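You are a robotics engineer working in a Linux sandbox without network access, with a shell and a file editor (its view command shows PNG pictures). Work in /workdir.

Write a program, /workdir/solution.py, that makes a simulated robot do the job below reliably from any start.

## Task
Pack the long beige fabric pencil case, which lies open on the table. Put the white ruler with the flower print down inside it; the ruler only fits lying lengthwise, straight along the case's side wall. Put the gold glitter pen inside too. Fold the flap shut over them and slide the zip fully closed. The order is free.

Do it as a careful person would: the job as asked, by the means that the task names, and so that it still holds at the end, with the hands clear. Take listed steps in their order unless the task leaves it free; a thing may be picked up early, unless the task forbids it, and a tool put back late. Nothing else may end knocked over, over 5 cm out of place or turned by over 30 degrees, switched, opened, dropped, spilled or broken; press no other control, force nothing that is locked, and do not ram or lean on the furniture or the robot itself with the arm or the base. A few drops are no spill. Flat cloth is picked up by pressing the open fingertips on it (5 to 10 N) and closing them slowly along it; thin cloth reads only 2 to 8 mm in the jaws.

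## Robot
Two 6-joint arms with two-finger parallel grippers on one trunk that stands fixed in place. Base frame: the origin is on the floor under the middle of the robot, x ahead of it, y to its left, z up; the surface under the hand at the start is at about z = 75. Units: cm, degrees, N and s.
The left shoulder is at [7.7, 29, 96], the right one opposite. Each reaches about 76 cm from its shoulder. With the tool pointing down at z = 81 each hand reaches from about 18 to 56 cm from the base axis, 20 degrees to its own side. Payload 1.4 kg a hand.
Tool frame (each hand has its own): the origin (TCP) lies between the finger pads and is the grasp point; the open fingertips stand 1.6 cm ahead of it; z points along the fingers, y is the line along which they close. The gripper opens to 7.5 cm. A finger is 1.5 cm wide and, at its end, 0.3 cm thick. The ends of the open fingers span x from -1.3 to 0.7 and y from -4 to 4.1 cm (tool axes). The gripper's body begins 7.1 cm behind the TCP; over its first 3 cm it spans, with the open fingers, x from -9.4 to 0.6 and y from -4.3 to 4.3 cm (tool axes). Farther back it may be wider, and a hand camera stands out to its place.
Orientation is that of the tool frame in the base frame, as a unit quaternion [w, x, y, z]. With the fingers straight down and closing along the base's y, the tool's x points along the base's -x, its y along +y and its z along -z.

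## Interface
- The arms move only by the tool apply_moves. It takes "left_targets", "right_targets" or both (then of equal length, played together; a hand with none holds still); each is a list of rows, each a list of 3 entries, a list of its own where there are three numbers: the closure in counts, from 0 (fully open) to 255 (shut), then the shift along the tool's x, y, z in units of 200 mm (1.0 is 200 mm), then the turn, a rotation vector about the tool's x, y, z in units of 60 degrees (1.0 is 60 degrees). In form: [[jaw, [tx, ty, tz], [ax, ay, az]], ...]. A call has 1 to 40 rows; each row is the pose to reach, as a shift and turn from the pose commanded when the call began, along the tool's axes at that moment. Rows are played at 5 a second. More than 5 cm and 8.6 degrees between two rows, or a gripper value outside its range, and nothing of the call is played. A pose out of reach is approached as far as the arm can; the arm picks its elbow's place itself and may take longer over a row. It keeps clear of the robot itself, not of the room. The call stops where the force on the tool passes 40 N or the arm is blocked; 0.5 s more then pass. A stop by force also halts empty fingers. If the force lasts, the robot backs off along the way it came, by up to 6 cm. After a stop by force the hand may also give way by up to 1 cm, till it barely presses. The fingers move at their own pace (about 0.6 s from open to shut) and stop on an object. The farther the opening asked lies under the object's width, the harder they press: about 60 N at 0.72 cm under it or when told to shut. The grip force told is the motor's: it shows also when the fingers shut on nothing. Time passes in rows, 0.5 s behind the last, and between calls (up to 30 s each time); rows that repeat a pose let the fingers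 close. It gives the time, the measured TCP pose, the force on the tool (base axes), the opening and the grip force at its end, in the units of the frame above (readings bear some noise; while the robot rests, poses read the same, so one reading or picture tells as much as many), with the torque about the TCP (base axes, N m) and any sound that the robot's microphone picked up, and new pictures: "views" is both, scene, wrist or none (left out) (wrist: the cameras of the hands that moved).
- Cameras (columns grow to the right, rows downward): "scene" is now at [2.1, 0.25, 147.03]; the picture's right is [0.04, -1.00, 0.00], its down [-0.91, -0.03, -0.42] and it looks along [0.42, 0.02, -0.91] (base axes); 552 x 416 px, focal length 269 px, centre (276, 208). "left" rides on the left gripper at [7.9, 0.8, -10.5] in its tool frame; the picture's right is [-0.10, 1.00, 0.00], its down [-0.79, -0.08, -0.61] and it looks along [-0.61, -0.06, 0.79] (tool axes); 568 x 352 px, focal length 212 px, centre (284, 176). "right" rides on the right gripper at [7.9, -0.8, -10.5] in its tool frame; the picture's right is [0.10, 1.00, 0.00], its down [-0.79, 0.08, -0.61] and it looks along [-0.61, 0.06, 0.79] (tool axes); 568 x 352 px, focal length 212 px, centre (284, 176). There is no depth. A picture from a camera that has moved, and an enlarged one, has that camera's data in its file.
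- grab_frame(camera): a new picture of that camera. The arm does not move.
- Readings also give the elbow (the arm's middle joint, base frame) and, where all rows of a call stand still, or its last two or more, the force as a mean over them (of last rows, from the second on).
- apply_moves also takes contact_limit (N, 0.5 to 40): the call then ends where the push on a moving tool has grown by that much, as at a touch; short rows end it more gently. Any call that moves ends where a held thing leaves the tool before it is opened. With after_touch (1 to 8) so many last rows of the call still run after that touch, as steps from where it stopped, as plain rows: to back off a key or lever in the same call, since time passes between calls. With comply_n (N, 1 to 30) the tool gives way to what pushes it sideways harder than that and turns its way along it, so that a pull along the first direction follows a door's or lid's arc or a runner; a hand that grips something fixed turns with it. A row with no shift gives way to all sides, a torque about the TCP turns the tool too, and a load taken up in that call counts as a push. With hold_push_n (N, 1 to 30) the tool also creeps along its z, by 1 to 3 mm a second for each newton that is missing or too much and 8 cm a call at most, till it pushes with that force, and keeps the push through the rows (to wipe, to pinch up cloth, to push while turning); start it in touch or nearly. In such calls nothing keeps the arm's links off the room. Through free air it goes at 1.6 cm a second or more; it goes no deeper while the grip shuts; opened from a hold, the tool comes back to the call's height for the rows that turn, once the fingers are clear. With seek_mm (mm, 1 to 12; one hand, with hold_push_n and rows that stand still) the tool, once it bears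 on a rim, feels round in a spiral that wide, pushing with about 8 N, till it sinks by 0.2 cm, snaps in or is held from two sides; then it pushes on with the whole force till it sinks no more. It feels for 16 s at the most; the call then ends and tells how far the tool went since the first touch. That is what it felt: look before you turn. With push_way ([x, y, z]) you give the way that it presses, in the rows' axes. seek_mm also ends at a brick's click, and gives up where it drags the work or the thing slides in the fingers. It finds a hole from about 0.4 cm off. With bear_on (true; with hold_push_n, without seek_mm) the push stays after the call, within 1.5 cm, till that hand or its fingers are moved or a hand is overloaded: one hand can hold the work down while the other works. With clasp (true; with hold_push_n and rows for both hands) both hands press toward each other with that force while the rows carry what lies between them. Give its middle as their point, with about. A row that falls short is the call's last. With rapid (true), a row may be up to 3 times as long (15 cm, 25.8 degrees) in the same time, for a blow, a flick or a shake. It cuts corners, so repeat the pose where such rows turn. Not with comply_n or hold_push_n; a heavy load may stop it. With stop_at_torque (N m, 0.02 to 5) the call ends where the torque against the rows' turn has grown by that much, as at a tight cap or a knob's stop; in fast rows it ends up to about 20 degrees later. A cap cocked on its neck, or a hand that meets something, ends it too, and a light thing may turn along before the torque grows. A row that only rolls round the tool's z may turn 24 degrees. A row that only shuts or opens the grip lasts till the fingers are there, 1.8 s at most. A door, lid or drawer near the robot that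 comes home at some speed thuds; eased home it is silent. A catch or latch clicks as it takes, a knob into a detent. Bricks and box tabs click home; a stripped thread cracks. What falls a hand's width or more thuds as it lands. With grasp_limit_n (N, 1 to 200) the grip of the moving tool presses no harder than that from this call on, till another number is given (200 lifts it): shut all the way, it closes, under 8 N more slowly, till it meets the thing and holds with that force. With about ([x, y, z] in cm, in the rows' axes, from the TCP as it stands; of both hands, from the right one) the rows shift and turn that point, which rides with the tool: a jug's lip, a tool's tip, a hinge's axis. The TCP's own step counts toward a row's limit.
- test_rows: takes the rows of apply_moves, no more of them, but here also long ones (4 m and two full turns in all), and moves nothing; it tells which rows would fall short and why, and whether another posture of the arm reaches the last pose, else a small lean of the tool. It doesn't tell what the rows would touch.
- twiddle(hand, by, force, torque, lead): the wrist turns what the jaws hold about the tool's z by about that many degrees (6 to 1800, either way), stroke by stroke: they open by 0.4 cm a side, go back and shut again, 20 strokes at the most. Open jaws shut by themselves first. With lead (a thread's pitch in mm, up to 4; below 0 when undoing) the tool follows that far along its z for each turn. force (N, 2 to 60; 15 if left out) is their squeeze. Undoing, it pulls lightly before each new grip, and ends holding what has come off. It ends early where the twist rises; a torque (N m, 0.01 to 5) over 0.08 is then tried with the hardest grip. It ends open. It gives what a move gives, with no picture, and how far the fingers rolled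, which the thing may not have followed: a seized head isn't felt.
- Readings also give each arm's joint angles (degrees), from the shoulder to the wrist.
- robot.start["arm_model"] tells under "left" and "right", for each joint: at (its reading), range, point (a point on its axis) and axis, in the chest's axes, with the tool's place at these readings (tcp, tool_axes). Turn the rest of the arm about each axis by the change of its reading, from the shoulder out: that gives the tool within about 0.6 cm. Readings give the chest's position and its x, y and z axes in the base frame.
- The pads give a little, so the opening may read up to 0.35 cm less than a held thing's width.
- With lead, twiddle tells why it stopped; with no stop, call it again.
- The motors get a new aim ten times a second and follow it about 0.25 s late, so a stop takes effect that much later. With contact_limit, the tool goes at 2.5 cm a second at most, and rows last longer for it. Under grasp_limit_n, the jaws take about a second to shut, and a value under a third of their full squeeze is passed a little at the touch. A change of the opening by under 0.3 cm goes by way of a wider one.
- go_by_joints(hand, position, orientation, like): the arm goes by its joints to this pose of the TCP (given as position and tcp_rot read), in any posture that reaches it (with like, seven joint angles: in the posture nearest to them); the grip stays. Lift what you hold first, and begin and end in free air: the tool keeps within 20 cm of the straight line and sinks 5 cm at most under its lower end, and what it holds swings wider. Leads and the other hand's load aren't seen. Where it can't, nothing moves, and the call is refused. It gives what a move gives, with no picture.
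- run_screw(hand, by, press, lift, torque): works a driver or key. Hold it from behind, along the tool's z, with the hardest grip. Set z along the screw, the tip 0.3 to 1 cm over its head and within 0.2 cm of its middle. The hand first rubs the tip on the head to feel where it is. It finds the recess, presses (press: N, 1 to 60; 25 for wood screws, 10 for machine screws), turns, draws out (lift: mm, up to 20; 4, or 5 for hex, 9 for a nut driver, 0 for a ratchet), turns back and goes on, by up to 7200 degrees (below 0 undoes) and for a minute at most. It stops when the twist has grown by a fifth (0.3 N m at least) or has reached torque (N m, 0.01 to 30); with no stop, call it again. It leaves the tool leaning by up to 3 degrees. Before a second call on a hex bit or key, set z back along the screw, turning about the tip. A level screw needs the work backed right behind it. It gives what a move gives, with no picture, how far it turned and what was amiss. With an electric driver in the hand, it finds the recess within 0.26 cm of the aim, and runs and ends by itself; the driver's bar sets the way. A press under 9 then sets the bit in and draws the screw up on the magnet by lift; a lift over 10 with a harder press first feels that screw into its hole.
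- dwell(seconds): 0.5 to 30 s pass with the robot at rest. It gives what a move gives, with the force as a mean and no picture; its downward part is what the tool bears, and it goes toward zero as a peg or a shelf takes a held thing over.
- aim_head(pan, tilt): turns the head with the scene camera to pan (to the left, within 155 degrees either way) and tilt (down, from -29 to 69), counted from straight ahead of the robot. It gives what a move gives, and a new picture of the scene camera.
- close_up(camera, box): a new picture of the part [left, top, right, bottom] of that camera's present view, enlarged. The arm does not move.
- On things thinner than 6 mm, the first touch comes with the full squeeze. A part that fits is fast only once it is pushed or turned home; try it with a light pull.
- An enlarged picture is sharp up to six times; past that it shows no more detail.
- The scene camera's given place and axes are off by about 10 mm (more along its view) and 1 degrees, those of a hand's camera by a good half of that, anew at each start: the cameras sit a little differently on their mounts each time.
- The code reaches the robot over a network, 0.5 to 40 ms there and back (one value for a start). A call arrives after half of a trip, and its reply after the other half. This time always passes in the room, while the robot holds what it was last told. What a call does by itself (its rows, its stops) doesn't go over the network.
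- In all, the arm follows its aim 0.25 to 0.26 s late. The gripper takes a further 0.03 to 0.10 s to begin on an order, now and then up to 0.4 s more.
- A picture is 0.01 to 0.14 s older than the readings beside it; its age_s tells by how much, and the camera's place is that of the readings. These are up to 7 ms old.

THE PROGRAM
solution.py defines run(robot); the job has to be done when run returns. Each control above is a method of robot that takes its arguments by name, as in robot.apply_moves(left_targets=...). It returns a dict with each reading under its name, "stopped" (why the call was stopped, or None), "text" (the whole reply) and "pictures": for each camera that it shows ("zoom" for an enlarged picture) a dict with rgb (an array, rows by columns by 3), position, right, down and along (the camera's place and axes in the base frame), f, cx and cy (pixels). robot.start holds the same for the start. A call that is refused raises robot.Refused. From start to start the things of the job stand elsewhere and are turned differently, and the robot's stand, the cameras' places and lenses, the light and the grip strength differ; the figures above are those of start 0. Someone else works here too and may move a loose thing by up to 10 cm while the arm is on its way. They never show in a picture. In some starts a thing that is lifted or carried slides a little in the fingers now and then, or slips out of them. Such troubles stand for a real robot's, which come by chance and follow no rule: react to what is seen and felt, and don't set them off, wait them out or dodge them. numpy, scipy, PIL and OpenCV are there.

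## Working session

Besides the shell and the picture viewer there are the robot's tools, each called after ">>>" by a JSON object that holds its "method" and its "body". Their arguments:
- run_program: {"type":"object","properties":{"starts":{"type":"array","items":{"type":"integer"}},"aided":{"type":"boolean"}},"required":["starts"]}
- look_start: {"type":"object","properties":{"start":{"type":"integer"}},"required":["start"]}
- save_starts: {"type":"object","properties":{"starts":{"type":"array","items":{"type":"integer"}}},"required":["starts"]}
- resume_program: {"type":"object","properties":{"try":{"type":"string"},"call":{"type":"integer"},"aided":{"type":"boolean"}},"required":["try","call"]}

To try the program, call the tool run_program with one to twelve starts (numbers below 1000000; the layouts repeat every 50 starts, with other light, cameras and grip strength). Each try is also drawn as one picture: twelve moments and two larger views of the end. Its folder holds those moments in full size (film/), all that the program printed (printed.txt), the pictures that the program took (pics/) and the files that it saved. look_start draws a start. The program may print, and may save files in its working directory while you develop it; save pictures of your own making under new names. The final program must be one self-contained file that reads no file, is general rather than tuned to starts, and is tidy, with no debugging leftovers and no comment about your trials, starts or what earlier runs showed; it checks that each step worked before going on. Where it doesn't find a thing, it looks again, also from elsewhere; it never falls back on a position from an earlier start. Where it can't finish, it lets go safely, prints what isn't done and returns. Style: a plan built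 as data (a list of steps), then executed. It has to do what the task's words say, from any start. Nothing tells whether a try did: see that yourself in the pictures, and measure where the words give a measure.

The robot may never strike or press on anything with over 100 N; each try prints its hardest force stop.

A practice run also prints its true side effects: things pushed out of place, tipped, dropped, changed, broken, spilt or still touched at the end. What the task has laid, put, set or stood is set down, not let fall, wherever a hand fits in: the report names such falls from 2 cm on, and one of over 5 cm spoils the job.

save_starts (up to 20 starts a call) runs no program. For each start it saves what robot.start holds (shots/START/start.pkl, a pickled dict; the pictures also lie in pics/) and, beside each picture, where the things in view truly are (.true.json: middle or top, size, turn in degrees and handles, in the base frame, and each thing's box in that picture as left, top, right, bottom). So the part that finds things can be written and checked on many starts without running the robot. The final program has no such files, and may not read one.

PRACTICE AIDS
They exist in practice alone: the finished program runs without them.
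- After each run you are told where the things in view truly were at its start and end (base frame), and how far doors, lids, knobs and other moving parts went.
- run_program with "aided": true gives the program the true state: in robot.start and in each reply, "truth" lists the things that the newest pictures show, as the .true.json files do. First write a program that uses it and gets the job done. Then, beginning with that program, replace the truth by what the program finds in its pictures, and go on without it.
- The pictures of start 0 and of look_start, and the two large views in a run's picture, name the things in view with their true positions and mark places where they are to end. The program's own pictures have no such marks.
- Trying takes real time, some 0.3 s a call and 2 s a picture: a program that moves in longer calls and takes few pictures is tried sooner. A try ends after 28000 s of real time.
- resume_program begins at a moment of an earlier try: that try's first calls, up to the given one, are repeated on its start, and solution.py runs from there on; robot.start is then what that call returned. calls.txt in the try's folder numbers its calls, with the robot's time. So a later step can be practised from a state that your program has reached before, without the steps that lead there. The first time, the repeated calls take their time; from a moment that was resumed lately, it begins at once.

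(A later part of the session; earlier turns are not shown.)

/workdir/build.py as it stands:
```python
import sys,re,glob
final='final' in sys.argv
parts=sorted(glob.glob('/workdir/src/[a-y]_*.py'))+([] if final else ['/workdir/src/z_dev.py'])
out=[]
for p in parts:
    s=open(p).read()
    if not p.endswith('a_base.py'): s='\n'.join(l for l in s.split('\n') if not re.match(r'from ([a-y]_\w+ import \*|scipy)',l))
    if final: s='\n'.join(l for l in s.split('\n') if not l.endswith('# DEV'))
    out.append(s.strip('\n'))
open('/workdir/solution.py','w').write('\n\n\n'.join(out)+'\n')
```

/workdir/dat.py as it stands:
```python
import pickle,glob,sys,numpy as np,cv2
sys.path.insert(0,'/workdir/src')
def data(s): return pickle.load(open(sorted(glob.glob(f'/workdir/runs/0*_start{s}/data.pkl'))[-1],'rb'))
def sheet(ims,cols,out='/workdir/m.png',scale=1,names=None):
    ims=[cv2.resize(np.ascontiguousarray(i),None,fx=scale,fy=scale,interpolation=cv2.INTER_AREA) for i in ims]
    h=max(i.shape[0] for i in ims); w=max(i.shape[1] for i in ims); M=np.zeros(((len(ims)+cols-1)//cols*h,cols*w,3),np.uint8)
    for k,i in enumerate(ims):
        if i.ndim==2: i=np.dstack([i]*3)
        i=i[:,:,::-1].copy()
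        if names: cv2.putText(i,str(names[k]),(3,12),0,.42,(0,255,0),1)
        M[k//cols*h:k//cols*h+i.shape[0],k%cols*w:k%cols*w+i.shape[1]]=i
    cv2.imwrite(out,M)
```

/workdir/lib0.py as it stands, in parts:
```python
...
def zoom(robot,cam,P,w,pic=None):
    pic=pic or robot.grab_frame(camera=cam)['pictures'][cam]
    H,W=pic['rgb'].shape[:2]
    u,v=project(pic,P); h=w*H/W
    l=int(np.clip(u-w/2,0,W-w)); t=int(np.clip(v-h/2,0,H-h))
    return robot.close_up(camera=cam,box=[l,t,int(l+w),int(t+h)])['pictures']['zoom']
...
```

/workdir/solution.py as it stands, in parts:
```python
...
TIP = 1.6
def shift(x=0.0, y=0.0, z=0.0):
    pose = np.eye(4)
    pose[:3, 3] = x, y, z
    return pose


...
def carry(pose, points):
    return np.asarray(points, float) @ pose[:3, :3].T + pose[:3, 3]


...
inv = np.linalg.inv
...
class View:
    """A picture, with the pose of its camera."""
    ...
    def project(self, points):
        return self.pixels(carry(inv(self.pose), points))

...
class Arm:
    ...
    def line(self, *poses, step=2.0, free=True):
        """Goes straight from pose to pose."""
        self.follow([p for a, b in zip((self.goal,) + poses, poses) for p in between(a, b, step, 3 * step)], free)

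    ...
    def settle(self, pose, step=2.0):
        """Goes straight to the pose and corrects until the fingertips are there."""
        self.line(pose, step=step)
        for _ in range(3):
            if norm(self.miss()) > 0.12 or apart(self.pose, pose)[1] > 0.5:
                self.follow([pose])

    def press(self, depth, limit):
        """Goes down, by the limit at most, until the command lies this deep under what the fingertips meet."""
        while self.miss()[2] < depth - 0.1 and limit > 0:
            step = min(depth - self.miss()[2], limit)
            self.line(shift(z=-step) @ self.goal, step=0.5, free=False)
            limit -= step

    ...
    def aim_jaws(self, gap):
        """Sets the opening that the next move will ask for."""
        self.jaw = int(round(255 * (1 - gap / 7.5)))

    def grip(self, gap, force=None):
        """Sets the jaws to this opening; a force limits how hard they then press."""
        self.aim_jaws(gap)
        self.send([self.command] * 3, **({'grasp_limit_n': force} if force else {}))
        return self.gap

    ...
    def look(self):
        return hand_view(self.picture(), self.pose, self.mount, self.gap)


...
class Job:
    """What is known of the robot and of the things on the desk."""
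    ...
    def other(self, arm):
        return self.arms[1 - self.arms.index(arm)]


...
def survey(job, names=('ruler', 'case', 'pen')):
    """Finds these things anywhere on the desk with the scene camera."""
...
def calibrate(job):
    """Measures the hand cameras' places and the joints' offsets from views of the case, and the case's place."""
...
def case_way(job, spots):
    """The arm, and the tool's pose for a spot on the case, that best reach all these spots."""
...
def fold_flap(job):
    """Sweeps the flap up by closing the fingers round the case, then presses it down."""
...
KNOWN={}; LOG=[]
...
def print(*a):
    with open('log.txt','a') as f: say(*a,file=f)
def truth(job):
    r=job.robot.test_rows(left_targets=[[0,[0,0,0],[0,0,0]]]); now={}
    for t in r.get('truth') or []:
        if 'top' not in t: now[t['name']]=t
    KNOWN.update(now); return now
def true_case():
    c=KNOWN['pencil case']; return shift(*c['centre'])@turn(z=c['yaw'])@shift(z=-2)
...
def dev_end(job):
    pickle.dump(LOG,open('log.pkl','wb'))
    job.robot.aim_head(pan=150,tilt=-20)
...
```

>>> {"method": "run_program", "body": {"starts": [102,108,109,104], "aided": true}}

```text
start 102: the program ran to its end; ended at 246 s after 212 calls; force stops 0; side effects: pencil case was pushed out of place; picture: runs/022_start102/film.png
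truly, at the start (base frame, cm): floral ruler middle [38.1, 26.3, 75.1], turned -178.0 degrees; pencil case top [42.9, 8.8, 75.3], turned 60.0 degrees; glitter pen middle [32.8, -13.0, 75.6], turned 117.0 degrees; pencil case flap middle [45.7, 7.2, 78.9], turned to 110.0 degrees (shut 0.0, open 110.0); pencil case zip middle [39.1, 2.3, 79.5], slid to 16.0 (shut 0.0, open 16.0); key ring middle [48.7, 18.3, 76.9], turned to -0.2 degrees (shut -5.0, open 110.0); pencil case middle [42.9, 8.8, 77.0], turned 60.0 degrees; rubber stamp middle [60.0, 44.0, 78.9], turned -90.0 degrees; tape dispenser middle [71.0, 11.5, 78.6], turned -4.0 degrees
truly, at the end (base frame, cm): floral ruler middle [38.1, 26.3, 75.1], turned -178.0 degrees; pencil case top [52.9, 24.6, 75.3], turned 62.0 degrees; glitter pen middle [32.8, -13.0, 75.6], turned 117.0 degrees; pencil case flap middle [54.0, 24.0, 78.7], turned to -0.0 degrees (shut 0.0, open 110.0); pencil case zip middle [53.0, 24.8, 79.5], slid to 8.17 (shut 0.0, open 16.0); pencil case middle [52.9, 24.6, 77.0], turned 62.0 degrees; tape dispenser middle [71.0, 11.5, 78.6], turned -4.0 degrees; ink pad middle [80.0, 33.2, 75.8], turned -90.0 degrees; letter scale middle [76.5, 48.0, 75.9], turned -90.0 degrees; bird bookmark middle [65.2, -11.5, 76.5], turned -90.0 degrees; pen button middle [36.2, -19.5, 75.5], slid to -0.0 (shut 0.0, open 0.4); glue stick middle [93.5, 22.0, 79.8], turned -90.0 degrees; empty wrapper middle [86.2, 2.2, 75.1]; metal feather bookmark middle [74.6, -12.3, 76.6], turned -90.0 degrees; wrapped notebook middle [67.4, -15.1, 75.8], turned -90.0 degrees
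truly, parts that move: pencil case flap turns from 0 (shut) to 110 (open) degrees: 110 at the start, -0 to 110 on the way, -0 at the end; pencil case zip slides from 0 (shut) to 160 (open) mm: 160 at the start, 44.3 to 160 on the way, 81.7 at the end; key ring turns from -5 (shut) to 110 (open) degrees: -0.2 at the start, -0.2 to -0.2 on the way, -0.2 at the end; stapler arm turns from 0 (shut) to 9 (open) degrees: -0 at the start, -0 to -0 on the way, -0 at the end; pen button slides from 0 (shut) to 4 (open) mm: -0 at the start, -0 to -0 on the way, -0 at the end; letter scale tare button slides from 0 (shut) to 2 (open) mm: -0 at the start, -0 to -0 on the way, -0 at the end

start 108: the program ran to its end; ended at 241 s after 206 calls; force stops 0; side effects: none; picture: runs/022_start108/film.png
truly, at the start (base frame, cm): floral ruler middle [47.4, 17.9, 75.1], turned -98.0 degrees; pencil case top [33.4, -10.2, 75.3], turned -98.0 degrees; glitter pen middle [32.3, -27.9, 75.6], turned -99.0 degrees; pencil case flap middle [30.2, -9.8, 78.9], turned to 110.0 degrees (shut 0.0, open 110.0); pencil case zip middle [34.5, -2.7, 79.5], slid to 16.0 (shut 0.0, open 16.0); key ring middle [31.5, -21.1, 76.9], turned to -0.2 degrees (shut -5.0, open 110.0); pencil case middle [33.4, -10.2, 77.0], turned -98.0 degrees; zebra bookmark middle [58.3, -22.2, 76.5], turned -90.0 degrees; wrapped craft mat middle [58.1, -33.9, 75.1], turned -91.0 degrees; bird bookmark middle [60.2, -16.6, 76.5], turned -90.0 degrees; wrapped notebook middle [62.4, -20.1, 75.8], turned -90.0 degrees; bear sticky note pack middle [57.6, -43.0, 75.2], turned -90.0 degrees; pencil middle [64.2, -28.4, 75.4], turned -180.0 degrees; glue tape roller middle [64.8, -33.3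, 75.7], turned -90.0 degrees; heart corner bookmark middle [68.1, -23.6, 76.6], turned -90.0 degrees; metal feather bookmark middle [69.6, -17.4, 76.6], turned -90.0 degrees
truly, at the end (base frame, cm): floral ruler middle [47.4, 17.9, 75.1], turned -98.0 degrees; pencil case top [33.3, -14.1, 75.3], turned -98.0 degrees; glitter pen middle [32.0, -31.2, 75.6], turned -100.0 degrees; pencil case flap middle [32.1, -13.9, 78.7], turned to -0.0 degrees (shut 0.0, open 110.0); pencil case zip middle [33.3, -14.8, 79.5], slid to 7.66 (shut 0.0, open 16.0); pencil case middle [33.3, -14.1, 77.0], turned -98.0 degrees; pen button middle [33.3, -23.9, 75.5], slid to -0.0 (shut 0.0, open 0.4); key ring middle [31.5, -24.9, 76.8], turned to -2.6 degrees (shut -5.0, open 110.0); zebra bookmark middle [58.3, -22.2, 76.5], turned -90.0 degrees; bird bookmark middle [60.2, -16.6, 76.5], turned -90.0 degrees; wrapped notebook middle [62.4, -20.1, 75.8], turned -90.0 degrees; wrapped craft mat middle [58.1, -33.9, 75.1], turned -91.0 degrees; pencil middle [64.2, -28.4, 75.4], turned -180.0 degrees; heart corner bookmark middle [68.1, -23.6, 76.6], turned -90.0 degrees; metal feather bookmark middle [69.6, -17.4, 76.6], turned -90.0 degrees; glue tape roller middle [64.8, -33.3, 75.7], turned -90.0 degrees
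truly, parts that move: pencil case flap turns from 0 (shut) to 110 (open) degrees: 110 at the start, -0 to 110 on the way, -0 at the end; pencil case zip slides from 0 (shut) to 160 (open) mm: 160 at the start, 40.2 to 160 on the way, 76.6 at the end; key ring turns from -5 (shut) to 110 (open) degrees: -0.2 at the start, -4.4 to -0.2 on the way, -2.6 at the end; stapler arm turns from 0 (shut) to 9 (open) degrees: -0 at the start, -0 to -0 on the way, -0 at the end; pen button slides from 0 (shut) to 4 (open) mm: -0 at the start, -0 to -0 on the way, -0 at the end

start 109: the program ran to its end; ended at 252 s after 217 calls; force stops 0; side effects: pencil case was pushed out of place; picture: runs/022_start109/film.png
truly, at the start (base frame, cm): floral ruler middle [43.4, -2.9, 75.1], turned -7.0 degrees; pencil case top [50.1, 3.3, 75.3], turned 83.0 degrees; glitter pen middle [37.2, -30.9, 75.6], turned 96.0 degrees; pencil case flap middle [53.3, 2.9, 78.9], turned to 110.0 degrees (shut 0.0, open 110.0); pencil case middle [50.1, 3.3, 77.0], turned 83.0 degrees; key ring middle [51.8, 14.3, 76.9], turned to -0.2 degrees (shut -5.0, open 110.0); zebra bookmark middle [63.3, -22.2, 76.5], turned -90.0 degrees; bird bookmark middle [65.2, -16.6, 76.5], turned -90.0 degrees; wrapped notebook middle [67.4, -20.1, 75.8], turned -90.0 degrees
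truly, at the end (base frame, cm): floral ruler middle [43.4, -2.9, 75.1], turned -7.0 degrees; glitter pen middle [37.2, -30.9, 75.6], turned 96.0 degrees; pencil case flap middle [54.0, 9.9, 78.7], turned to -0.0 degrees (shut 0.0, open 110.0); pencil case middle [52.8, 10.2, 77.0], turned 78.0 degrees; tape dispenser middle [71.0, 6.5, 78.6], turned -4.0 degrees; pen button middle [38.0, -38.2, 75.5], slid to -0.0 (shut 0.0, open 0.4); bird bookmark middle [65.2, -16.6, 76.5], turned -90.0 degrees; wrapped notebook middle [67.4, -20.1, 75.8], turned -90.0 degrees; zebra bookmark middle [63.3, -22.2, 76.5], turned -90.0 degrees; metal feather bookmark middle [74.6, -17.4, 76.6], turned -90.0 degrees; highlighter cap middle [79.2, -15.6, 75.6], turned -90.0 degrees; highlighter cap middle [80.9, -15.7, 75.6], turned -90.0 degrees; heart corner bookmark middle [73.1, -23.6, 76.6], turned -90.0 degrees; highlighter middle [79.2, -20.9, 75.6], turned -90.0 degrees
truly, parts that move: pencil case flap turns from 0 (shut) to 110 (open) degrees: 110 at the start, -0 to 110 on the way, -0 at the end; key ring turns from -5 (shut) to 110 (open) degrees: -0.2 at the start, -0.2 to -0.2 on the way, -0.2 at the end; stapler arm turns from 0 (shut) to 9 (open) degrees: -0 at the start, -0 to -0 on the way, -0 at the end; pencil case zip slides from 0 (shut) to 160 (open) mm: 160 at the start, 56.2 to 160 on the way, 62.1 at the end; pen button slides from 0 (shut) to 4 (open) mm: -0 at the start, -0 to -0 on the way, -0 at the end; letter scale tare button slides from 0 (shut) to 2 (open) mm: -0 at the start, -0 to -0 on the way, -0 at the end

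start 104: the program ran to its end; ended at 235 s after 201 calls; force stops 0; side effects: none; picture: runs/022_start104/film.png
truly, at the start (base frame, cm): floral ruler middle [29.7, 19.5, 75.1], turned 79.0 degrees; pencil case top [41.5, -11.4, 75.3], turned 45.0 degrees; glitter pen middle [35.9, -28.4, 75.6], turned 124.0 degrees; pencil case flap middle [43.8, -13.6, 78.9], turned to 110.0 degrees (shut 0.0, open 110.0); pencil case zip middle [36.2, -16.8, 79.5], slid to 16.0 (shut 0.0, open 16.0); pencil case middle [41.5, -11.4, 77.0], turned 45.0 degrees; key ring middle [49.5, -3.7, 76.9], turned to -0.2 degrees (shut -5.0, open 110.0); zebra bookmark middle [58.3, -22.2, 76.5], turned -90.0 degrees; wrapped craft mat middle [58.1, -33.9, 75.1], turned -91.0 degrees; bird bookmark middle [60.2, -16.6, 76.5], turned -90.0 degrees; bear sticky note pack middle [57.6, -43.0, 75.2], turned -90.0 degrees; wrapped notebook middle [62.4, -20.1, 75.8], turned -90.0 degrees; pencil middle [64.2, -28.4, 75.4], turned -180.0 degrees; glue tape roller middle [64.8, -33.3, 75.7], turned -90.0 degrees; heart corner bookmark middle [68.1, -23.6, 76.6], turned -90.0 degrees; cat index tab pack middle [59.6, -50.7, 75.2], turned -89.0 degrees
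truly, at the end (base frame, cm): floral ruler middle [29.7, 19.5, 75.1], turned 79.0 degrees; pencil case top [40.5, -13.0, 75.3], turned 46.0 degrees; glitter pen middle [35.9, -28.4, 75.6], turned 124.0 degrees; pencil case flap middle [41.3, -13.8, 78.7], turned to -0.0 degrees (shut 0.0, open 110.0); pencil case zip middle [42.4, -10.9, 79.5], slid to 5.62 (shut 0.0, open 16.0); pencil case middle [40.5, -13.0, 77.0], turned 46.0 degrees; key ring middle [48.3, -5.4, 76.7], turned to -5.0 degrees (shut -5.0, open 110.0); bird bookmark middle [60.2, -16.6, 76.5], turned -90.0 degrees; zebra bookmark middle [58.3, -22.2, 76.5], turned -90.0 degrees; wrapped notebook middle [62.4, -20.1, 75.8], turned -90.0 degrees; pen button middle [40.0, -34.5, 75.5], slid to -0.0 (shut 0.0, open 0.4); wrapped craft mat middle [58.1, -33.9, 75.1], turned -91.0 degrees; pencil middle [64.2, -28.4, 75.4], turned -180.0 degrees; metal feather bookmark middle [69.6, -17.4, 76.6], turned -90.0 degrees; heart corner bookmark middle [68.1, -23.6, 76.6], turned -90.0 degrees; tape dispenser middle [66.0, 6.5, 78.6], turned -4.0 degrees
truly, parts that move: pencil case flap turns from 0 (shut) to 110 (open) degrees: 110 at the start, -0 to 110 on the way, -0 at the end; pencil case zip slides from 0 (shut) to 160 (open) mm: 160 at the start, 32.1 to 160 on the way, 56.2 at the end; key ring turns from -5 (shut) to 110 (open) degrees: -0.2 at the start, -5 to -0.2 on the way, -5 at the end; stapler arm turns from 0 (shut) to 9 (open) degrees: -0 at the start, -0 to -0 on the way, -0 at the end; pen button slides from 0 (shut) to 4 (open) mm: -0 at the start, -0 to -0 on the way, -0 at the end
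```

```bash
cd /workdir; for d in runs/022_*; do echo == $d; grep -E 'squeezed|pressed' $d/log.txt | cut -c1-150; grep -E '^rise|TROUBLE' $d/log.txt | sort; done
```

```text
== runs/022_start102
  [80s] squeezed l gap 4.74 miss [-0.28  0.11 -0.34] | case [ 0.38 -0.31  0.06] -1 t0 flap 2.9 zip 16.0
  [92s] pressed l gap 0.00 miss [ 0.06 -0.1   0.35] | case [ 0.38 -0.31  0.06] -1 t0 flap -0.0 zip 16.0
rise 0.15 depth 0.6 way 1 x0 0.1 top 4.00 gap 0.47 z 0.12 0.03 0.00 lag 0.24 y 0.00 | zip 0.01 drag 4.17 F [-2.67  5.84  2.4 ]
rise 0.15 depth 1.2 way 1 x0 0.1 top 3.98 gap 0.42 z 0.20 0.01 -0.03 lag 0.71 y -0.14 | zip 0.04 drag 3.41 F [-4.43  5.07  3.4 ]
rise 0.15 depth 2.0 way 1 x0 0.3 top 3.91 gap 0.42 z 0.18 -0.05 -0.09 lag 1.14 y -0.41 | zip 0.02 drag 2.93 F [-9.06  9.95  5.9 ]
rise 0.3 depth 0.6 way 1 x0 0.1 top 3.93 gap 0.45 z 0.18 0.05 0.08 lag 0.17 y 0.08 | zip 0.20 drag 3.89 F [-4.    6.59  0.9 ]
rise 0.3 depth 1.2 way -1 x0 4.2 top 3.92 gap 0.43 z 0.30 0.15 0.20 lag 0.55 y -0.07 | zip 3.74 drag 0.00 F [ 3.83 -2.95  2.7 ]
rise 0.3 depth 2.0 way 1 x0 -7.4 top 4.10 gap 0.42 z 0.48 0.32 0.24 lag 0.89 y -0.22 | zip 3.39 drag 0.00 F [-2.42  5.19  7.8 ]
rise 0.45 depth 0.6 way 1 x0 -4.0 top 4.02 gap 0.47 z 0.49 0.36 0.35 lag 0.32 y -0.34 | zip 0.15 drag 3.82 F [-0.89 -0.65  0.3 ]
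rise 0.45 depth 1.2 way 1 x0 -3.9 top 3.99 gap 0.45 z 0.54 0.35 0.29 lag 0.35 y -0.12 | zip 3.95 drag 0.00 F [-4.27  7.    3.4 ]
rise 0.45 depth 2.0 way 1 x0 0.3 top 3.89 gap 0.43 z 0.21 0.03 0.02 lag 0.34 y 0.00 | zip 3.82 drag -0.00 F [-7.25  8.94  4.3 ]
== runs/022_start104
  [77s] squeezed r gap 4.71 miss [-0.06  0.13 -0.16] | case [-1.28  0.66 -0.06] 1 t0 flap 3.4 zip 16.0
  [88s] pressed r gap 0.00 miss [0.13 0.06 0.55] | case [-1.28  0.66 -0.06] 1 t0 flap -0.0 zip 16.0
rise 0.15 depth 0.6 way 1 x0 -7.4 top 3.83 gap 0.43 z 0.06 0.03 0.08 lag 1.28 y 0.10 | zip 0.29 drag 2.69 F [-5.79  0.38  4.3 ]
rise 0.15 depth 1.2 way 1 x0 -3.7 top 3.91 gap 0.45 z 0.20 0.12 0.18 lag 0.17 y 0.16 | zip 4.18 drag -0.00 F [-8.31  1.84  5.6 ]
rise 0.15 depth 2.0 way 1 x0 -7.1 top 3.87 gap 0.42 z 0.10 0.07 0.10 lag 0.83 y 0.12 | zip 3.40 drag -0.00 F [-5.93  0.53  9.2 ]
rise 0.3 depth 0.6 way 1 x0 0.6 top 4.00 gap 0.42 z 0.14 0.08 0.18 lag 0.48 y 0.30 | zip 3.97 drag -0.00 F [-8.44  2.41  1.1 ]
rise 0.3 depth 1.2 way -1 x0 4.5 top 4.00 gap 0.42 z 0.25 0.17 0.09 lag 1.26 y -0.13 | zip 3.18 drag -0.00 F [ 5.21 -1.51  3.7 ]
rise 0.3 depth 2.0 way -1 x0 4.0 top 3.99 gap 0.42 z 0.18 0.12 0.06 lag 2.89 y -0.32 | zip 0.97 drag 0.43 F [ 9.36 -2.36  3.5 ]
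rise 0.45 depth 0.6 way 1 x0 1.4 top 3.93 gap 0.42 z 0.41 0.36 0.42 lag 0.32 y 0.15 | zip 4.01 drag -0.00 F [-6.83  1.89  3.  ]
rise 0.45 depth 1.2 way -1 x0 4.5 top 4.06 gap 0.43 z 0.15 0.06 -0.01 lag 0.89 y -0.20 | zip 0.01 drag 3.26 F [ 8.38 -2.06  0.6 ]
rise 0.45 depth 2.0 way -1 x0 5.4 top 4.00 gap 0.44 z 0.30 0.14 0.04 lag 2.57 y -0.30 | zip 1.40 drag 0.43 F [6.72 0.24 3.7 ]
== runs/022_start108
  [81s] squeezed r gap 4.70 miss [ 0.09 -0.12 -0.11] | case [0.2  0.32 0.04] -1 t0 flap 5.1 zip 16.0
  [92s] pressed r gap 0.00 miss [-0.16 -0.04  0.33] | case [0.2  0.32 0.04] -1 t0 flap -0.0 zip 16.0
rise 0.15 depth 0.6 way 1 x0 0.4 top 3.71 gap 0.48 z 0.23 0.10 0.12 lag 0.49 y -0.02 | zip 3.91 drag 0.00 F [-4.38  1.    4.2 ]
rise 0.15 depth 1.2 way -1 x0 4.6 top 3.67 gap 0.39 z 0.16 0.04 0.04 lag 0.22 y -0.05 | zip 4.12 drag -0.00 F [ 4.08 -3.16  8.7 ]
rise 0.15 depth 2.0 way 1 x0 0.5 top 3.72 gap 0.44 z 0.13 -0.01 0.00 lag 0.35 y 0.05 | zip 4.06 drag -0.01 F [-3.   -0.22 13.4 ]
rise 0.3 depth 0.6 way -1 x0 4.4 top 3.69 gap 0.46 z 0.57 0.38 0.40 lag 0.72 y -0.05 | zip 3.46 drag 0.10 F [ 4.66 -2.27  5.4 ]
rise 0.3 depth 1.2 way 1 x0 0.5 top 3.70 gap 0.45 z 0.16 0.01 0.06 lag 0.92 y 0.42 | zip 0.02 drag 3.37 F [-4.57  0.87  4.  ]
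rise 0.3 depth 2.0 way -1 x0 4.3 top 3.70 gap 0.43 z 0.35 0.19 0.22 lag 0.50 y -0.03 | zip 3.75 drag 0.11 F [ 3.5  -1.93 10.6 ]
rise 0.45 depth 0.6 way 1 x0 -7.4 top 3.72 gap 0.36 z 0.63 0.53 0.54 lag 0.79 y 0.23 | zip 3.70 drag 0.00 F [-4.97  1.62  2.5 ]
rise 0.45 depth 1.2 way 1 x0 0.2 top 3.71 gap 0.42 z 0.37 0.25 0.27 lag 0.49 y 0.05 | zip 4.05 drag 0.00 F [-2.73 -0.69  6.8 ]
rise 0.45 depth 2.0 way 1 x0 -3.7 top 3.71 gap 0.39 z 0.55 0.42 0.43 lag 0.66 y 0.12 | zip 3.84 drag 0.00 F [-3.45  0.12 10.8 ]
== runs/022_start109
  [83s] squeezed l gap 4.70 miss [-0.1   0.1  -0.52] | case [-0.58  1.26 -0.06] -0 t0 flap 1.5 zip 16.0
  [95s] pressed l gap 0.00 miss [ 0.23 -0.06  0.69] | case [-0.58  1.26 -0.06] -0 t0 flap -0.0 zip 16.0
rise 0.15 depth 0.6 way -1 x0 3.0 top 3.90 gap 0.40 z 0.18 0.10 0.14 lag 0.21 y -0.26 | zip 0.05 drag 4.20 F [  2.15 -11.6    2.2 ]
rise 0.15 depth 1.2 way 1 x0 -0.5 top 3.92 gap 0.38 z 0.24 0.13 0.05 lag 0.90 y -0.43 | zip 0.35 drag 3.04 F [-1.2   7.61  3.8 ]
rise 0.15 depth 2.0 way 1 x0 -1.0 top 3.96 gap 0.37 z 0.49 0.08 0.10 lag 0.90 y -0.18 | zip 3.42 drag 0.02 F [-2.29  5.94  4.3 ]
rise 0.3 depth 0.6 way -1 x0 2.9 top 3.91 gap 0.41 z 0.39 0.29 0.32 lag 0.31 y -0.09 | zip 3.95 drag -0.00 F [1.38 0.78 1.9 ]
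rise 0.3 depth 1.2 way 1 x0 -3.8 top 3.91 gap 0.37 z 0.41 0.24 0.22 lag 0.91 y -0.03 | zip 3.33 drag 0.11 F [-2.58 -2.23  3.2 ]
rise 0.3 depth 2.0 way 1 x0 -7.4 top 3.98 gap 0.37 z 0.44 0.24 0.24 lag 1.45 y -0.15 | zip 2.71 drag 0.00 F [-4.39 -5.27  4.2 ]
rise 0.45 depth 0.6 way 1 x0 -3.9 top 3.94 gap 0.39 z 0.20 0.16 0.16 lag 0.40 y -0.27 | zip 0.10 drag 3.75 F [-1.85 -6.27  0.  ]
rise 0.45 depth 1.2 way 1 x0 -4.7 top 3.94 gap 0.35 z 0.17 0.11 0.11 lag 0.95 y -0.34 | zip 0.78 drag 2.48 F [-2.63 -4.86  1.5 ]
rise 0.45 depth 2.0 way 1 x0 -0.1 top 3.91 gap 0.37 z 0.34 0.18 0.14 lag 0.65 y -0.16 | zip 3.11 drag 0.45 F [-3.5   8.32  3.4 ]
```

```bash
cd /workdir; cat > ex10.py <<'E'
def run(robot):
    job=Job(robot)
    survey(job); calibrate(job); fold_flap(job)
    arm, at, back = case_way(job, [(x, 0, z) for x in (-7.5, 0, 9) for z in (3, 6)])
    truth(job); off=job.places['case']@inv(true_case())
    rng=np.random.default_rng(int(robot.start['left_position'][0]*100))
    params=[(r,d,f) for r in (0.35,0.5,0.65,0.8) for d,f in ((1.2,60),(2.0,60),(1.6,30))]
    oth=job.other(arm); first=True
    for k in rng.permutation(len(params)):
      try:
        rise,depth,force=params[k]
        truth(job); job.places['case']=off@true_case(); z0=KNOWN['pencil case zip']['now']; x0=-7.4+16-z0; way=1 if z0>6 else -1
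        arm.aim_jaws(1.6)
        arm.line(at(x0, 0, 8))
        arm.settle(at(x0, 0, 5.3))
        if first:
            v=View(robot.grab_frame(camera='scene')['pictures']['scene']); u=v.project(carry(job.places['case'],[x0,0,4.5]))
            robot.close_up(camera='scene',box=[int(u[0]-30),int(u[1]-22),int(u[0]+30),int(u[1]+23)])
            v=arm.look(); u=v.project(carry(job.places['case'],[x0,0,4.5]))
            robot.close_up(camera=arm.side,box=[int(u[0]-48),int(u[1]-30),int(u[0]+48),int(u[1]+30)])
        arm.line(at(x0, 0, 3.7), step=0.5, free=False)
        arm.press(0.6, 1.0)
        tip=lambda: carry(inv(job.places['case']) @ arm.pose, [0, 0, TIP])
        top = tip()[2]
        aim=top+rise; n=0
        arm.line(at(x0, 0, aim-0.15), free=False); aim-=0.15
        while abs(tip()[2]-top-rise)>0.06 and n<6:
            aim+=0.8*(top+rise-tip()[2]); n+=1
            arm.line(at(x0, 0, aim), free=False)
        z00=tip()[2]-top
        arm.grip(0, force); g=arm.gap
        if first:
            robot.close_up(camera=arm.side,box=[int(u[0]-48),int(u[1]-30),int(u[0]+48),int(u[1]+30)]); first=False
        z1=tip()[2]-top
        arm.line(at(x0, 0, top+rise-depth), step=0.5, free=False)
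        z2=tip()[2]-top; truth(job); C=true_case()
        arm.line(at(x0+4.5*way, 0, top+rise-depth), step=0.5, free=False)
        truth(job); d=inv(C)@true_case()
        print(f"rise {rise} depth {depth} way {way} n {n} x0 {x0:.1f} top {top:.2f} gap {g:.2f} {arm.gap:.2f} z {z00:.2f} {z1:.2f} {z2:.2f} {tip()[2]-top:.2f} lag {(x0+4.5*way-tip()[0])*way:.2f} y {tip()[1]:.2f} | zip {(z0-KNOWN['pencil case zip']['now'])*way:.2f} drag {d[0,3]*way:.2f} F {np.array(arm.reply[arm.side+'_ft_force'])@C[:3,:3]}")
        x1=tip()[0]
        arm.line(at(x1, 0, top+rise), step=0.5, free=False)
        arm.grip(1.6)
        arm.line(at(x1, 0, 8), step=1.0, free=False)
      except Trouble as t:
        print('TROUBLE',params[k],t); arm.grip(1.6); arm.line(shift(z=4)@arm.goal)
    dev_end(job)
E
python build.py; cat ex10.py >> solution.py
```

```text
(no output)
```

>>> {"method": "run_program", "body": {"starts": [102,109,104], "aided": true}}

```text
start 102: the program ran to its end; ended at 327 s after 301 calls; force stops 0; side effects: none; picture: runs/023_start102/film.png
truly, at the start (base frame, cm): floral ruler middle [38.1, 26.3, 75.1], turned -178.0 degrees; pencil case top [42.9, 8.8, 75.3], turned 60.0 degrees; glitter pen middle [32.8, -13.0, 75.6], turned 117.0 degrees; pencil case flap middle [45.7, 7.2, 78.9], turned to 110.0 degrees (shut 0.0, open 110.0); pencil case zip middle [39.1, 2.3, 79.5], slid to 16.0 (shut 0.0, open 16.0); key ring middle [48.7, 18.3, 76.9], turned to -0.2 degrees (shut -5.0, open 110.0); pencil case middle [42.9, 8.8, 77.0], turned 60.0 degrees; rubber stamp middle [60.0, 44.0, 78.9], turned -90.0 degrees; tape dispenser middle [71.0, 11.5, 78.6], turned -4.0 degrees
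truly, at the end (base frame, cm): floral ruler middle [38.1, 26.3, 75.1], turned -178.0 degrees; pencil case flap middle [46.0, 7.9, 78.7], turned to -0.0 degrees (shut 0.0, open 110.0); pencil case zip middle [47.4, 12.5, 79.5], slid to 3.81 (shut 0.0, open 16.0); pencil case middle [45.0, 8.6, 77.0], turned 58.0 degrees; tape dispenser middle [71.0, 11.5, 78.6], turned -4.0 degrees; bird bookmark middle [65.2, -11.5, 76.5], turned -90.0 degrees; ink pad middle [80.0, 21.6, 75.8], turned -90.0 degrees; wrapped notebook middle [67.4, -15.1, 75.8], turned -90.0 degrees; empty wrapper middle [86.2, 2.2, 75.1]; pencil middle [69.2, -23.4, 75.4], turned -180.0 degrees
truly, parts that move: pencil case flap turns from 0 (shut) to 110 (open) degrees: 110 at the start, -0 to 110 on the way, -0 at the end; pencil case zip slides from 0 (shut) to 160 (open) mm: 160 at the start, 30.1 to 160 on the way, 38.1 at the end; key ring turns from -5 (shut) to 110 (open) degrees: -0.2 at the start, -0.2 to -0.2 on the way, -0.2 at the end; stapler arm turns from 0 (shut) to 9 (open) degrees: -0 at the start, -0 to -0 on the way, -0 at the end; pen button slides from 0 (shut) to 4 (open) mm: -0 at the start, -0 to -0 on the way, -0 at the end; letter scale tare button slides from 0 (shut) to 2 (open) mm: -0 at the start, -0 to -0 on the way, -0 at the end

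start 109: the program ran to its end; ended at 330 s after 300 calls; force stops 0; side effects: pencil case was pushed out of place; picture: runs/023_start109/film.png
truly, at the start (base frame, cm): floral ruler middle [43.4, -2.9, 75.1], turned -7.0 degrees; pencil case top [50.1, 3.3, 75.3], turned 83.0 degrees; glitter pen middle [37.2, -30.9, 75.6], turned 96.0 degrees; pencil case flap middle [53.3, 2.9, 78.9], turned to 110.0 degrees (shut 0.0, open 110.0); pencil case middle [50.1, 3.3, 77.0], turned 83.0 degrees; key ring middle [51.8, 14.3, 76.9], turned to -0.2 degrees (shut -5.0, open 110.0); zebra bookmark middle [63.3, -22.2, 76.5], turned -90.0 degrees; bird bookmark middle [65.2, -16.6, 76.5], turned -90.0 degrees; wrapped notebook middle [67.4, -20.1, 75.8], turned -90.0 degrees
truly, at the end (base frame, cm): floral ruler middle [43.4, -2.9, 75.1], turned -7.0 degrees; glitter pen middle [37.2, -30.9, 75.6], turned 96.0 degrees; pencil case flap middle [56.2, 25.0, 78.7], turned to -0.0 degrees (shut 0.0, open 110.0); pencil case zip middle [54.2, 21.4, 79.5], slid to 12.36 (shut 0.0, open 16.0); pencil case middle [55.0, 25.2, 77.0], turned 79.0 degrees; pen button middle [38.0, -38.2, 75.5], slid to -0.0 (shut 0.0, open 0.4); bird bookmark middle [65.2, -16.6, 76.5], turned -90.0 degrees
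truly, parts that move: pencil case flap turns from 0 (shut) to 110 (open) degrees: 110 at the start, -0 to 110 on the way, -0 at the end; key ring turns from -5 (shut) to 110 (open) degrees: -0.2 at the start, -0.2 to -0.2 on the way, -0.2 at the end; stapler arm turns from 0 (shut) to 9 (open) degrees: -0 at the start, -0 to -0 on the way, -0 at the end; pencil case zip slides from 0 (shut) to 160 (open) mm: 160 at the start, 123.6 to 160 on the way, 123.6 at the end; pen button slides from 0 (shut) to 4 (open) mm: -0 at the start, -0 to -0 on the way, -0 at the end; letter scale tare button slides from 0 (shut) to 2 (open) mm: -0 at the start, -0 to -0 on the way, -0 at the end; top pedestal drawer slides from 0 (shut) to 455 (open) mm: 0 at the start, 0 to 0 on the way, 0 at the end

start 104: the program ran to its end; ended at 315 s after 288 calls; force stops 0; side effects: none; picture: runs/023_start104/film.png
truly, at the start (base frame, cm): floral ruler middle [29.7, 19.5, 75.1], turned 79.0 degrees; pencil case top [41.5, -11.4, 75.3], turned 45.0 degrees; glitter pen middle [35.9, -28.4, 75.6], turned 124.0 degrees; pencil case flap middle [43.8, -13.6, 78.9], turned to 110.0 degrees (shut 0.0, open 110.0); pencil case zip middle [36.2, -16.8, 79.5], slid to 16.0 (shut 0.0, open 16.0); pencil case middle [41.5, -11.4, 77.0], turned 45.0 degrees; key ring middle [49.5, -3.7, 76.9], turned to -0.2 degrees (shut -5.0, open 110.0); zebra bookmark middle [58.3, -22.2, 76.5], turned -90.0 degrees; wrapped craft mat middle [58.1, -33.9, 75.1], turned -91.0 degrees; bird bookmark middle [60.2, -16.6, 76.5], turned -90.0 degrees; bear sticky note pack middle [57.6, -43.0, 75.2], turned -90.0 degrees; wrapped notebook middle [62.4, -20.1, 75.8], turned -90.0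 degrees; pencil middle [64.2, -28.4, 75.4], turned -180.0 degrees; glue tape roller middle [64.8, -33.3, 75.7], turned -90.0 degrees; heart corner bookmark middle [68.1, -23.6, 76.6], turned -90.0 degrees; cat index tab pack middle [59.6, -50.7, 75.2], turned -89.0 degrees
truly, at the end (base frame, cm): floral ruler middle [29.7, 19.5, 75.1], turned 79.0 degrees; pencil case top [41.5, -11.4, 75.3], turned 46.0 degrees; pencil case flap middle [42.3, -12.3, 78.7], turned to -0.0 degrees (shut 0.0, open 110.0); pencil case zip middle [46.1, -6.5, 79.5], slid to 1.69 (shut 0.0, open 16.0); key ring middle [49.3, -3.8, 76.7], turned to -4.5 degrees (shut -5.0, open 110.0); pencil case middle [41.5, -11.4, 77.0], turned 46.0 degrees; bird bookmark middle [60.2, -16.6, 76.5], turned -90.0 degrees; zebra bookmark middle [58.3, -22.2, 76.5], turned -90.0 degrees; wrapped notebook middle [62.4, -20.1, 75.8], turned -90.0 degrees; tape dispenser middle [66.0, 6.5, 78.6], turned -4.0 degrees; metal feather bookmark middle [69.6, -17.4, 76.6], turned -90.0 degrees; heart corner bookmark middle [68.1, -23.6, 76.6], turned -90.0 degrees; pencil middle [64.2, -28.4, 75.4], turned -180.0 degrees; highlighter cap middle [74.2, -15.6, 75.6], turned -90.0 degrees; wrapped craft mat middle [58.1, -33.9, 75.1], turned -91.0 degrees; highlighter cap middle [75.9, -15.7, 75.6], turned -90.0 degrees
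truly, parts that move: pencil case flap turns from 0 (shut) to 110 (open) degrees: 110 at the start, -0 to 110 on the way, -0 at the end; pencil case zip slides from 0 (shut) to 160 (open) mm: 160 at the start, 16.9 to 160 on the way, 16.9 at the end; key ring turns from -5 (shut) to 110 (open) degrees: -0.2 at the start, -4.5 to -0.2 on the way, -4.5 at the end; stapler arm turns from 0 (shut) to 9 (open) degrees: -0 at the start, -0 to -0 on the way, -0 at the end; pen button slides from 0 (shut) to 4 (open) mm: -0 at the start, -0 to -0 on the way, -0 at the end
```

```bash
cd /workdir; for d in runs/023_*; do echo == $d; grep -E '^rise|TROUBLE' $d/log.txt | sort; done; python -c "
from dat import *
ims=[cv2.resize(cv2.imread(f)[:,:,::-1],(520,340)) for s in (102,104,109) for f in sorted(glob.glob(f'runs/023_start{s}/pics/*zoom.png'))[-3:]]
sheet(ims,3)"
```

```text
== runs/023_start102
rise 0.35 depth 1.2 way -1 n 3 x0 5.6 top 4.01 gap 0.41 0.41 z 0.33 0.32 0.13 0.21 lag 0.13 y -0.04 | zip 4.18 drag -0.00 F [1.32 2.66 5.5 ]
rise 0.35 depth 1.6 way -1 n 3 x0 5.0 top 4.03 gap 0.43 0.43 z 0.40 0.24 0.06 0.15 lag 0.55 y -0.08 | zip 3.74 drag -0.00 F [ 2.25 -2.84  5.1 ]
rise 0.35 depth 2.0 way 1 n 2 x0 1.8 top 4.08 gap 0.44 0.43 z 0.34 0.33 0.09 0.06 lag 0.55 y 0.07 | zip 3.74 drag 0.00 F [-3.05  6.09  5.9 ]
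rise 0.5 depth 1.2 way 1 n 6 x0 1.4 top 4.05 gap 0.42 0.38 z 0.60 0.60 0.43 0.40 lag 0.63 y 0.14 | zip 3.62 drag -0.00 F [-2.44  5.42  4.5 ]
rise 0.5 depth 1.6 way -1 n 0 x0 3.4 top 4.04 gap 0.41 0.41 z 0.49 0.69 0.35 0.44 lag 0.22 y -0.06 | zip 4.19 drag -0.00 F [ 2.28 -2.95  5.5 ]
rise 0.5 depth 2.0 way 1 n 6 x0 1.2 top 4.07 gap 0.36 0.36 z 0.57 0.74 0.42 0.40 lag 0.60 y -0.32 | zip 3.57 drag 0.05 F [-2.93  4.3   7.2 ]
rise 0.65 depth 1.2 way 1 n 5 x0 -4.0 top 4.10 gap 0.37 0.37 z 0.68 0.68 0.51 0.50 lag 0.36 y -0.02 | zip 3.84 drag 0.14 F [-1.52  4.43  3.6 ]
rise 0.65 depth 1.6 way 1 n 2 x0 -1.5 top 4.08 gap 0.41 0.39 z 0.62 0.71 0.53 0.44 lag 0.92 y -0.25 | zip 3.38 drag 0.00 F [-2.82  5.88  6.1 ]
rise 0.65 depth 2.0 way 1 n 6 x0 -0.8 top 4.06 gap 0.43 0.40 z 0.61 0.63 0.35 0.30 lag 0.60 y -0.05 | zip 3.62 drag 0.00 F [-2.27  6.54  6.7 ]
rise 0.8 depth 1.2 way 1 n 6 x0 -7.4 top 4.16 gap 0.00 0.00 z 1.04 1.03 0.64 0.57 lag 0.84 y -0.07 | zip 3.42 drag 0.00 F [-1.14  2.57  4.5 ]
rise 0.8 depth 1.6 way -1 n 2 x0 2.9 top 4.07 gap 0.00 0.00 z 0.75 1.00 0.54 0.62 lag 0.01 y -0.05 | zip 4.37 drag -0.00 F [ 2.12 -1.67  7.3 ]
rise 0.8 depth 2.0 way 1 n 2 x0 -0.1 top 4.05 gap 0.02 0.02 z 0.81 0.85 0.60 0.56 lag 0.71 y -0.10 | zip 3.50 drag 0.05 F [-3.16  4.87  6.5 ]
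== runs/023_start104
TROUBLE (0.65, 2.0, 60) the right arm stopped short: stopped in row 3 (right hand): the held thing left the tool; the commanded pose is now the measured one
rise 0.35 depth 1.2 way 1 n 2 x0 -7.2 top 3.82 gap 0.44 0.44 z 0.37 0.39 0.35 0.44 lag 0.04 y 0.07 | zip 4.39 drag 0.00 F [-0.65 -0.77  6.4 ]
rise 0.35 depth 1.6 way -1 n 2 x0 5.8 top 4.09 gap 0.46 0.46 z 0.32 0.29 0.25 0.17 lag 1.71 y -0.15 | zip 2.56 drag -0.00 F [ 5.44 -0.59  3.  ]
rise 0.35 depth 2.0 way -1 n 1 x0 3.2 top 4.03 gap 0.47 0.47 z 0.39 0.43 0.31 0.28 lag 2.12 y -0.16 | zip 2.31 drag 0.00 F [4.67 0.06 6.4 ]
rise 0.5 depth 1.2 way -1 n 2 x0 5.4 top 4.07 gap 0.00 0.00 z 0.45 0.79 0.59 0.55 lag 1.97 y -0.19 | zip 2.42 drag -0.00 F [ 6.21 -0.67  4.3 ]
rise 0.5 depth 1.6 way 1 n 2 x0 2.6 top 4.02 gap 0.38 0.38 z 0.51 0.50 0.43 0.52 lag 0.17 y 0.12 | zip 4.32 drag -0.00 F [-7.53  2.04  4.  ]
rise 0.5 depth 2.0 way 1 n 5 x0 0.1 top 3.94 gap 0.41 0.42 z 0.46 0.45 0.42 0.50 lag -0.55 y 0.13 | zip 4.98 drag 0.00 F [-6.11  2.3   6.7 ]
rise 0.65 depth 1.2 way 1 n 3 x0 1.7 top 3.98 gap 0.02 0.02 z 0.60 0.81 0.64 0.71 lag 0.17 y 0.15 | zip 4.07 drag 0.07 F [-5.57  1.02  4.4 ]
rise 0.65 depth 1.6 way 1 n 6 x0 -2.8 top 3.89 gap 0.40 0.40 z 0.51 0.51 0.48 0.55 lag -0.00 y 0.15 | zip 4.50 drag 0.00 F [-9.85  3.    6.3 ]
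rise 0.8 depth 1.2 way -1 n 6 x0 2.8 top 4.01 gap 0.01 0.01 z 0.85 0.86 0.61 0.58 lag 1.73 y -0.18 | zip 2.65 drag 0.07 F [6.65 0.17 1.9 ]
rise 0.8 depth 1.6 way -1 n 1 x0 5.2 top 4.06 gap 0.01 0.01 z 0.85 0.96 0.57 0.57 lag 2.21 y -0.30 | zip 2.22 drag 0.00 F [ 6.43 -0.18  4.7 ]
rise 0.8 depth 2.0 way 1 n 6 x0 0.9 top 3.96 gap 0.00 0.00 z 1.04 1.03 0.63 0.70 lag -0.31 y -0.01 | zip 4.44 drag 0.07 F [-10.64   2.38   5.9 ]
== runs/023_start109
rise 0.35 depth 1.2 way 1 n 1 x0 -7.4 top 4.00 gap 0.00 0.00 z 0.41 0.42 0.32 0.04 lag 1.53 y -0.60 | zip 0.17 drag 1.85 F [-2.23 -4.96  1.8 ]
rise 0.35 depth 1.6 way 1 n 6 x0 -7.3 top 3.92 gap 0.42 0.38 z 0.33 0.16 0.00 0.01 lag 0.72 y -0.03 | zip 3.51 drag 0.12 F [-2.56  4.36  3.3 ]
rise 0.35 depth 2.0 way 1 n 2 x0 -7.3 top 3.94 gap 0.01 0.01 z 0.41 0.53 0.29 -0.02 lag 1.78 y -0.65 | zip -0.01 drag 1.72 F [-2.96  8.39  2.8 ]
rise 0.5 depth 1.2 way 1 n 4 x0 -7.2 top 3.91 gap 0.01 0.01 z 0.53 0.61 0.46 -0.22 lag 0.56 y -0.08 | zip -0.06 drag 2.55 F [-2.29  7.82  0.3 ]
rise 0.5 depth 1.6 way 1 n 1 x0 -7.4 top 3.98 gap 0.00 0.00 z 0.50 0.58 0.33 -0.19 lag 0.68 y -0.42 | zip 0.06 drag 2.60 F [-3.59 -0.94  0.9 ]
rise 0.5 depth 2.0 way 1 n 6 x0 -7.3 top 3.93 gap 0.00 0.00 z 0.63 0.64 0.36 0.03 lag 1.79 y -0.58 | zip -0.08 drag 1.47 F [-2.87 -6.19  4.5 ]
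rise 0.65 depth 1.2 way 1 n 3 x0 -7.0 top 3.94 gap 0.01 0.01 z 0.65 0.81 0.43 -0.18 lag 0.91 y -0.22 | zip -0.14 drag 1.95 F [-1.66 -1.14  0.6 ]
rise 0.65 depth 1.6 way 1 n 6 x0 -7.3 top 3.91 gap 0.00 0.00 z 0.70 0.84 0.40 0.05 lag 0.76 y -0.47 | zip 0.11 drag 2.69 F [-2.05  5.31  2.4 ]
rise 0.65 depth 2.0 way 1 n 6 x0 -7.2 top 3.92 gap 0.00 0.00 z 0.66 0.51 0.38 -0.22 lag 1.35 y -0.54 | zip -0.13 drag 2.20 F [-2.99 -5.43  1.7 ]
rise 0.8 depth 1.2 way 1 n 6 x0 -7.1 top 3.94 gap 0.01 0.01 z 0.70 0.70 0.51 0.13 lag 1.18 y -0.45 | zip 0.06 drag 0.92 F [-3.29 -8.24  0.6 ]
rise 0.8 depth 1.6 way 1 n 6 x0 -7.2 top 4.25 gap 0.00 0.00 z 0.89 0.62 0.16 -0.17 lag 0.77 y -0.30 | zip 0.15 drag 0.71 F [-2.64 -2.79 -0.2 ]
rise 0.8 depth 2.0 way 1 n 2 x0 -7.4 top 3.97 gap 0.00 0.00 z 0.77 0.78 0.36 0.06 lag 1.47 y -0.51 | zip 0.00 drag 1.97 F [-4.29 -6.15  1.9 ]
```

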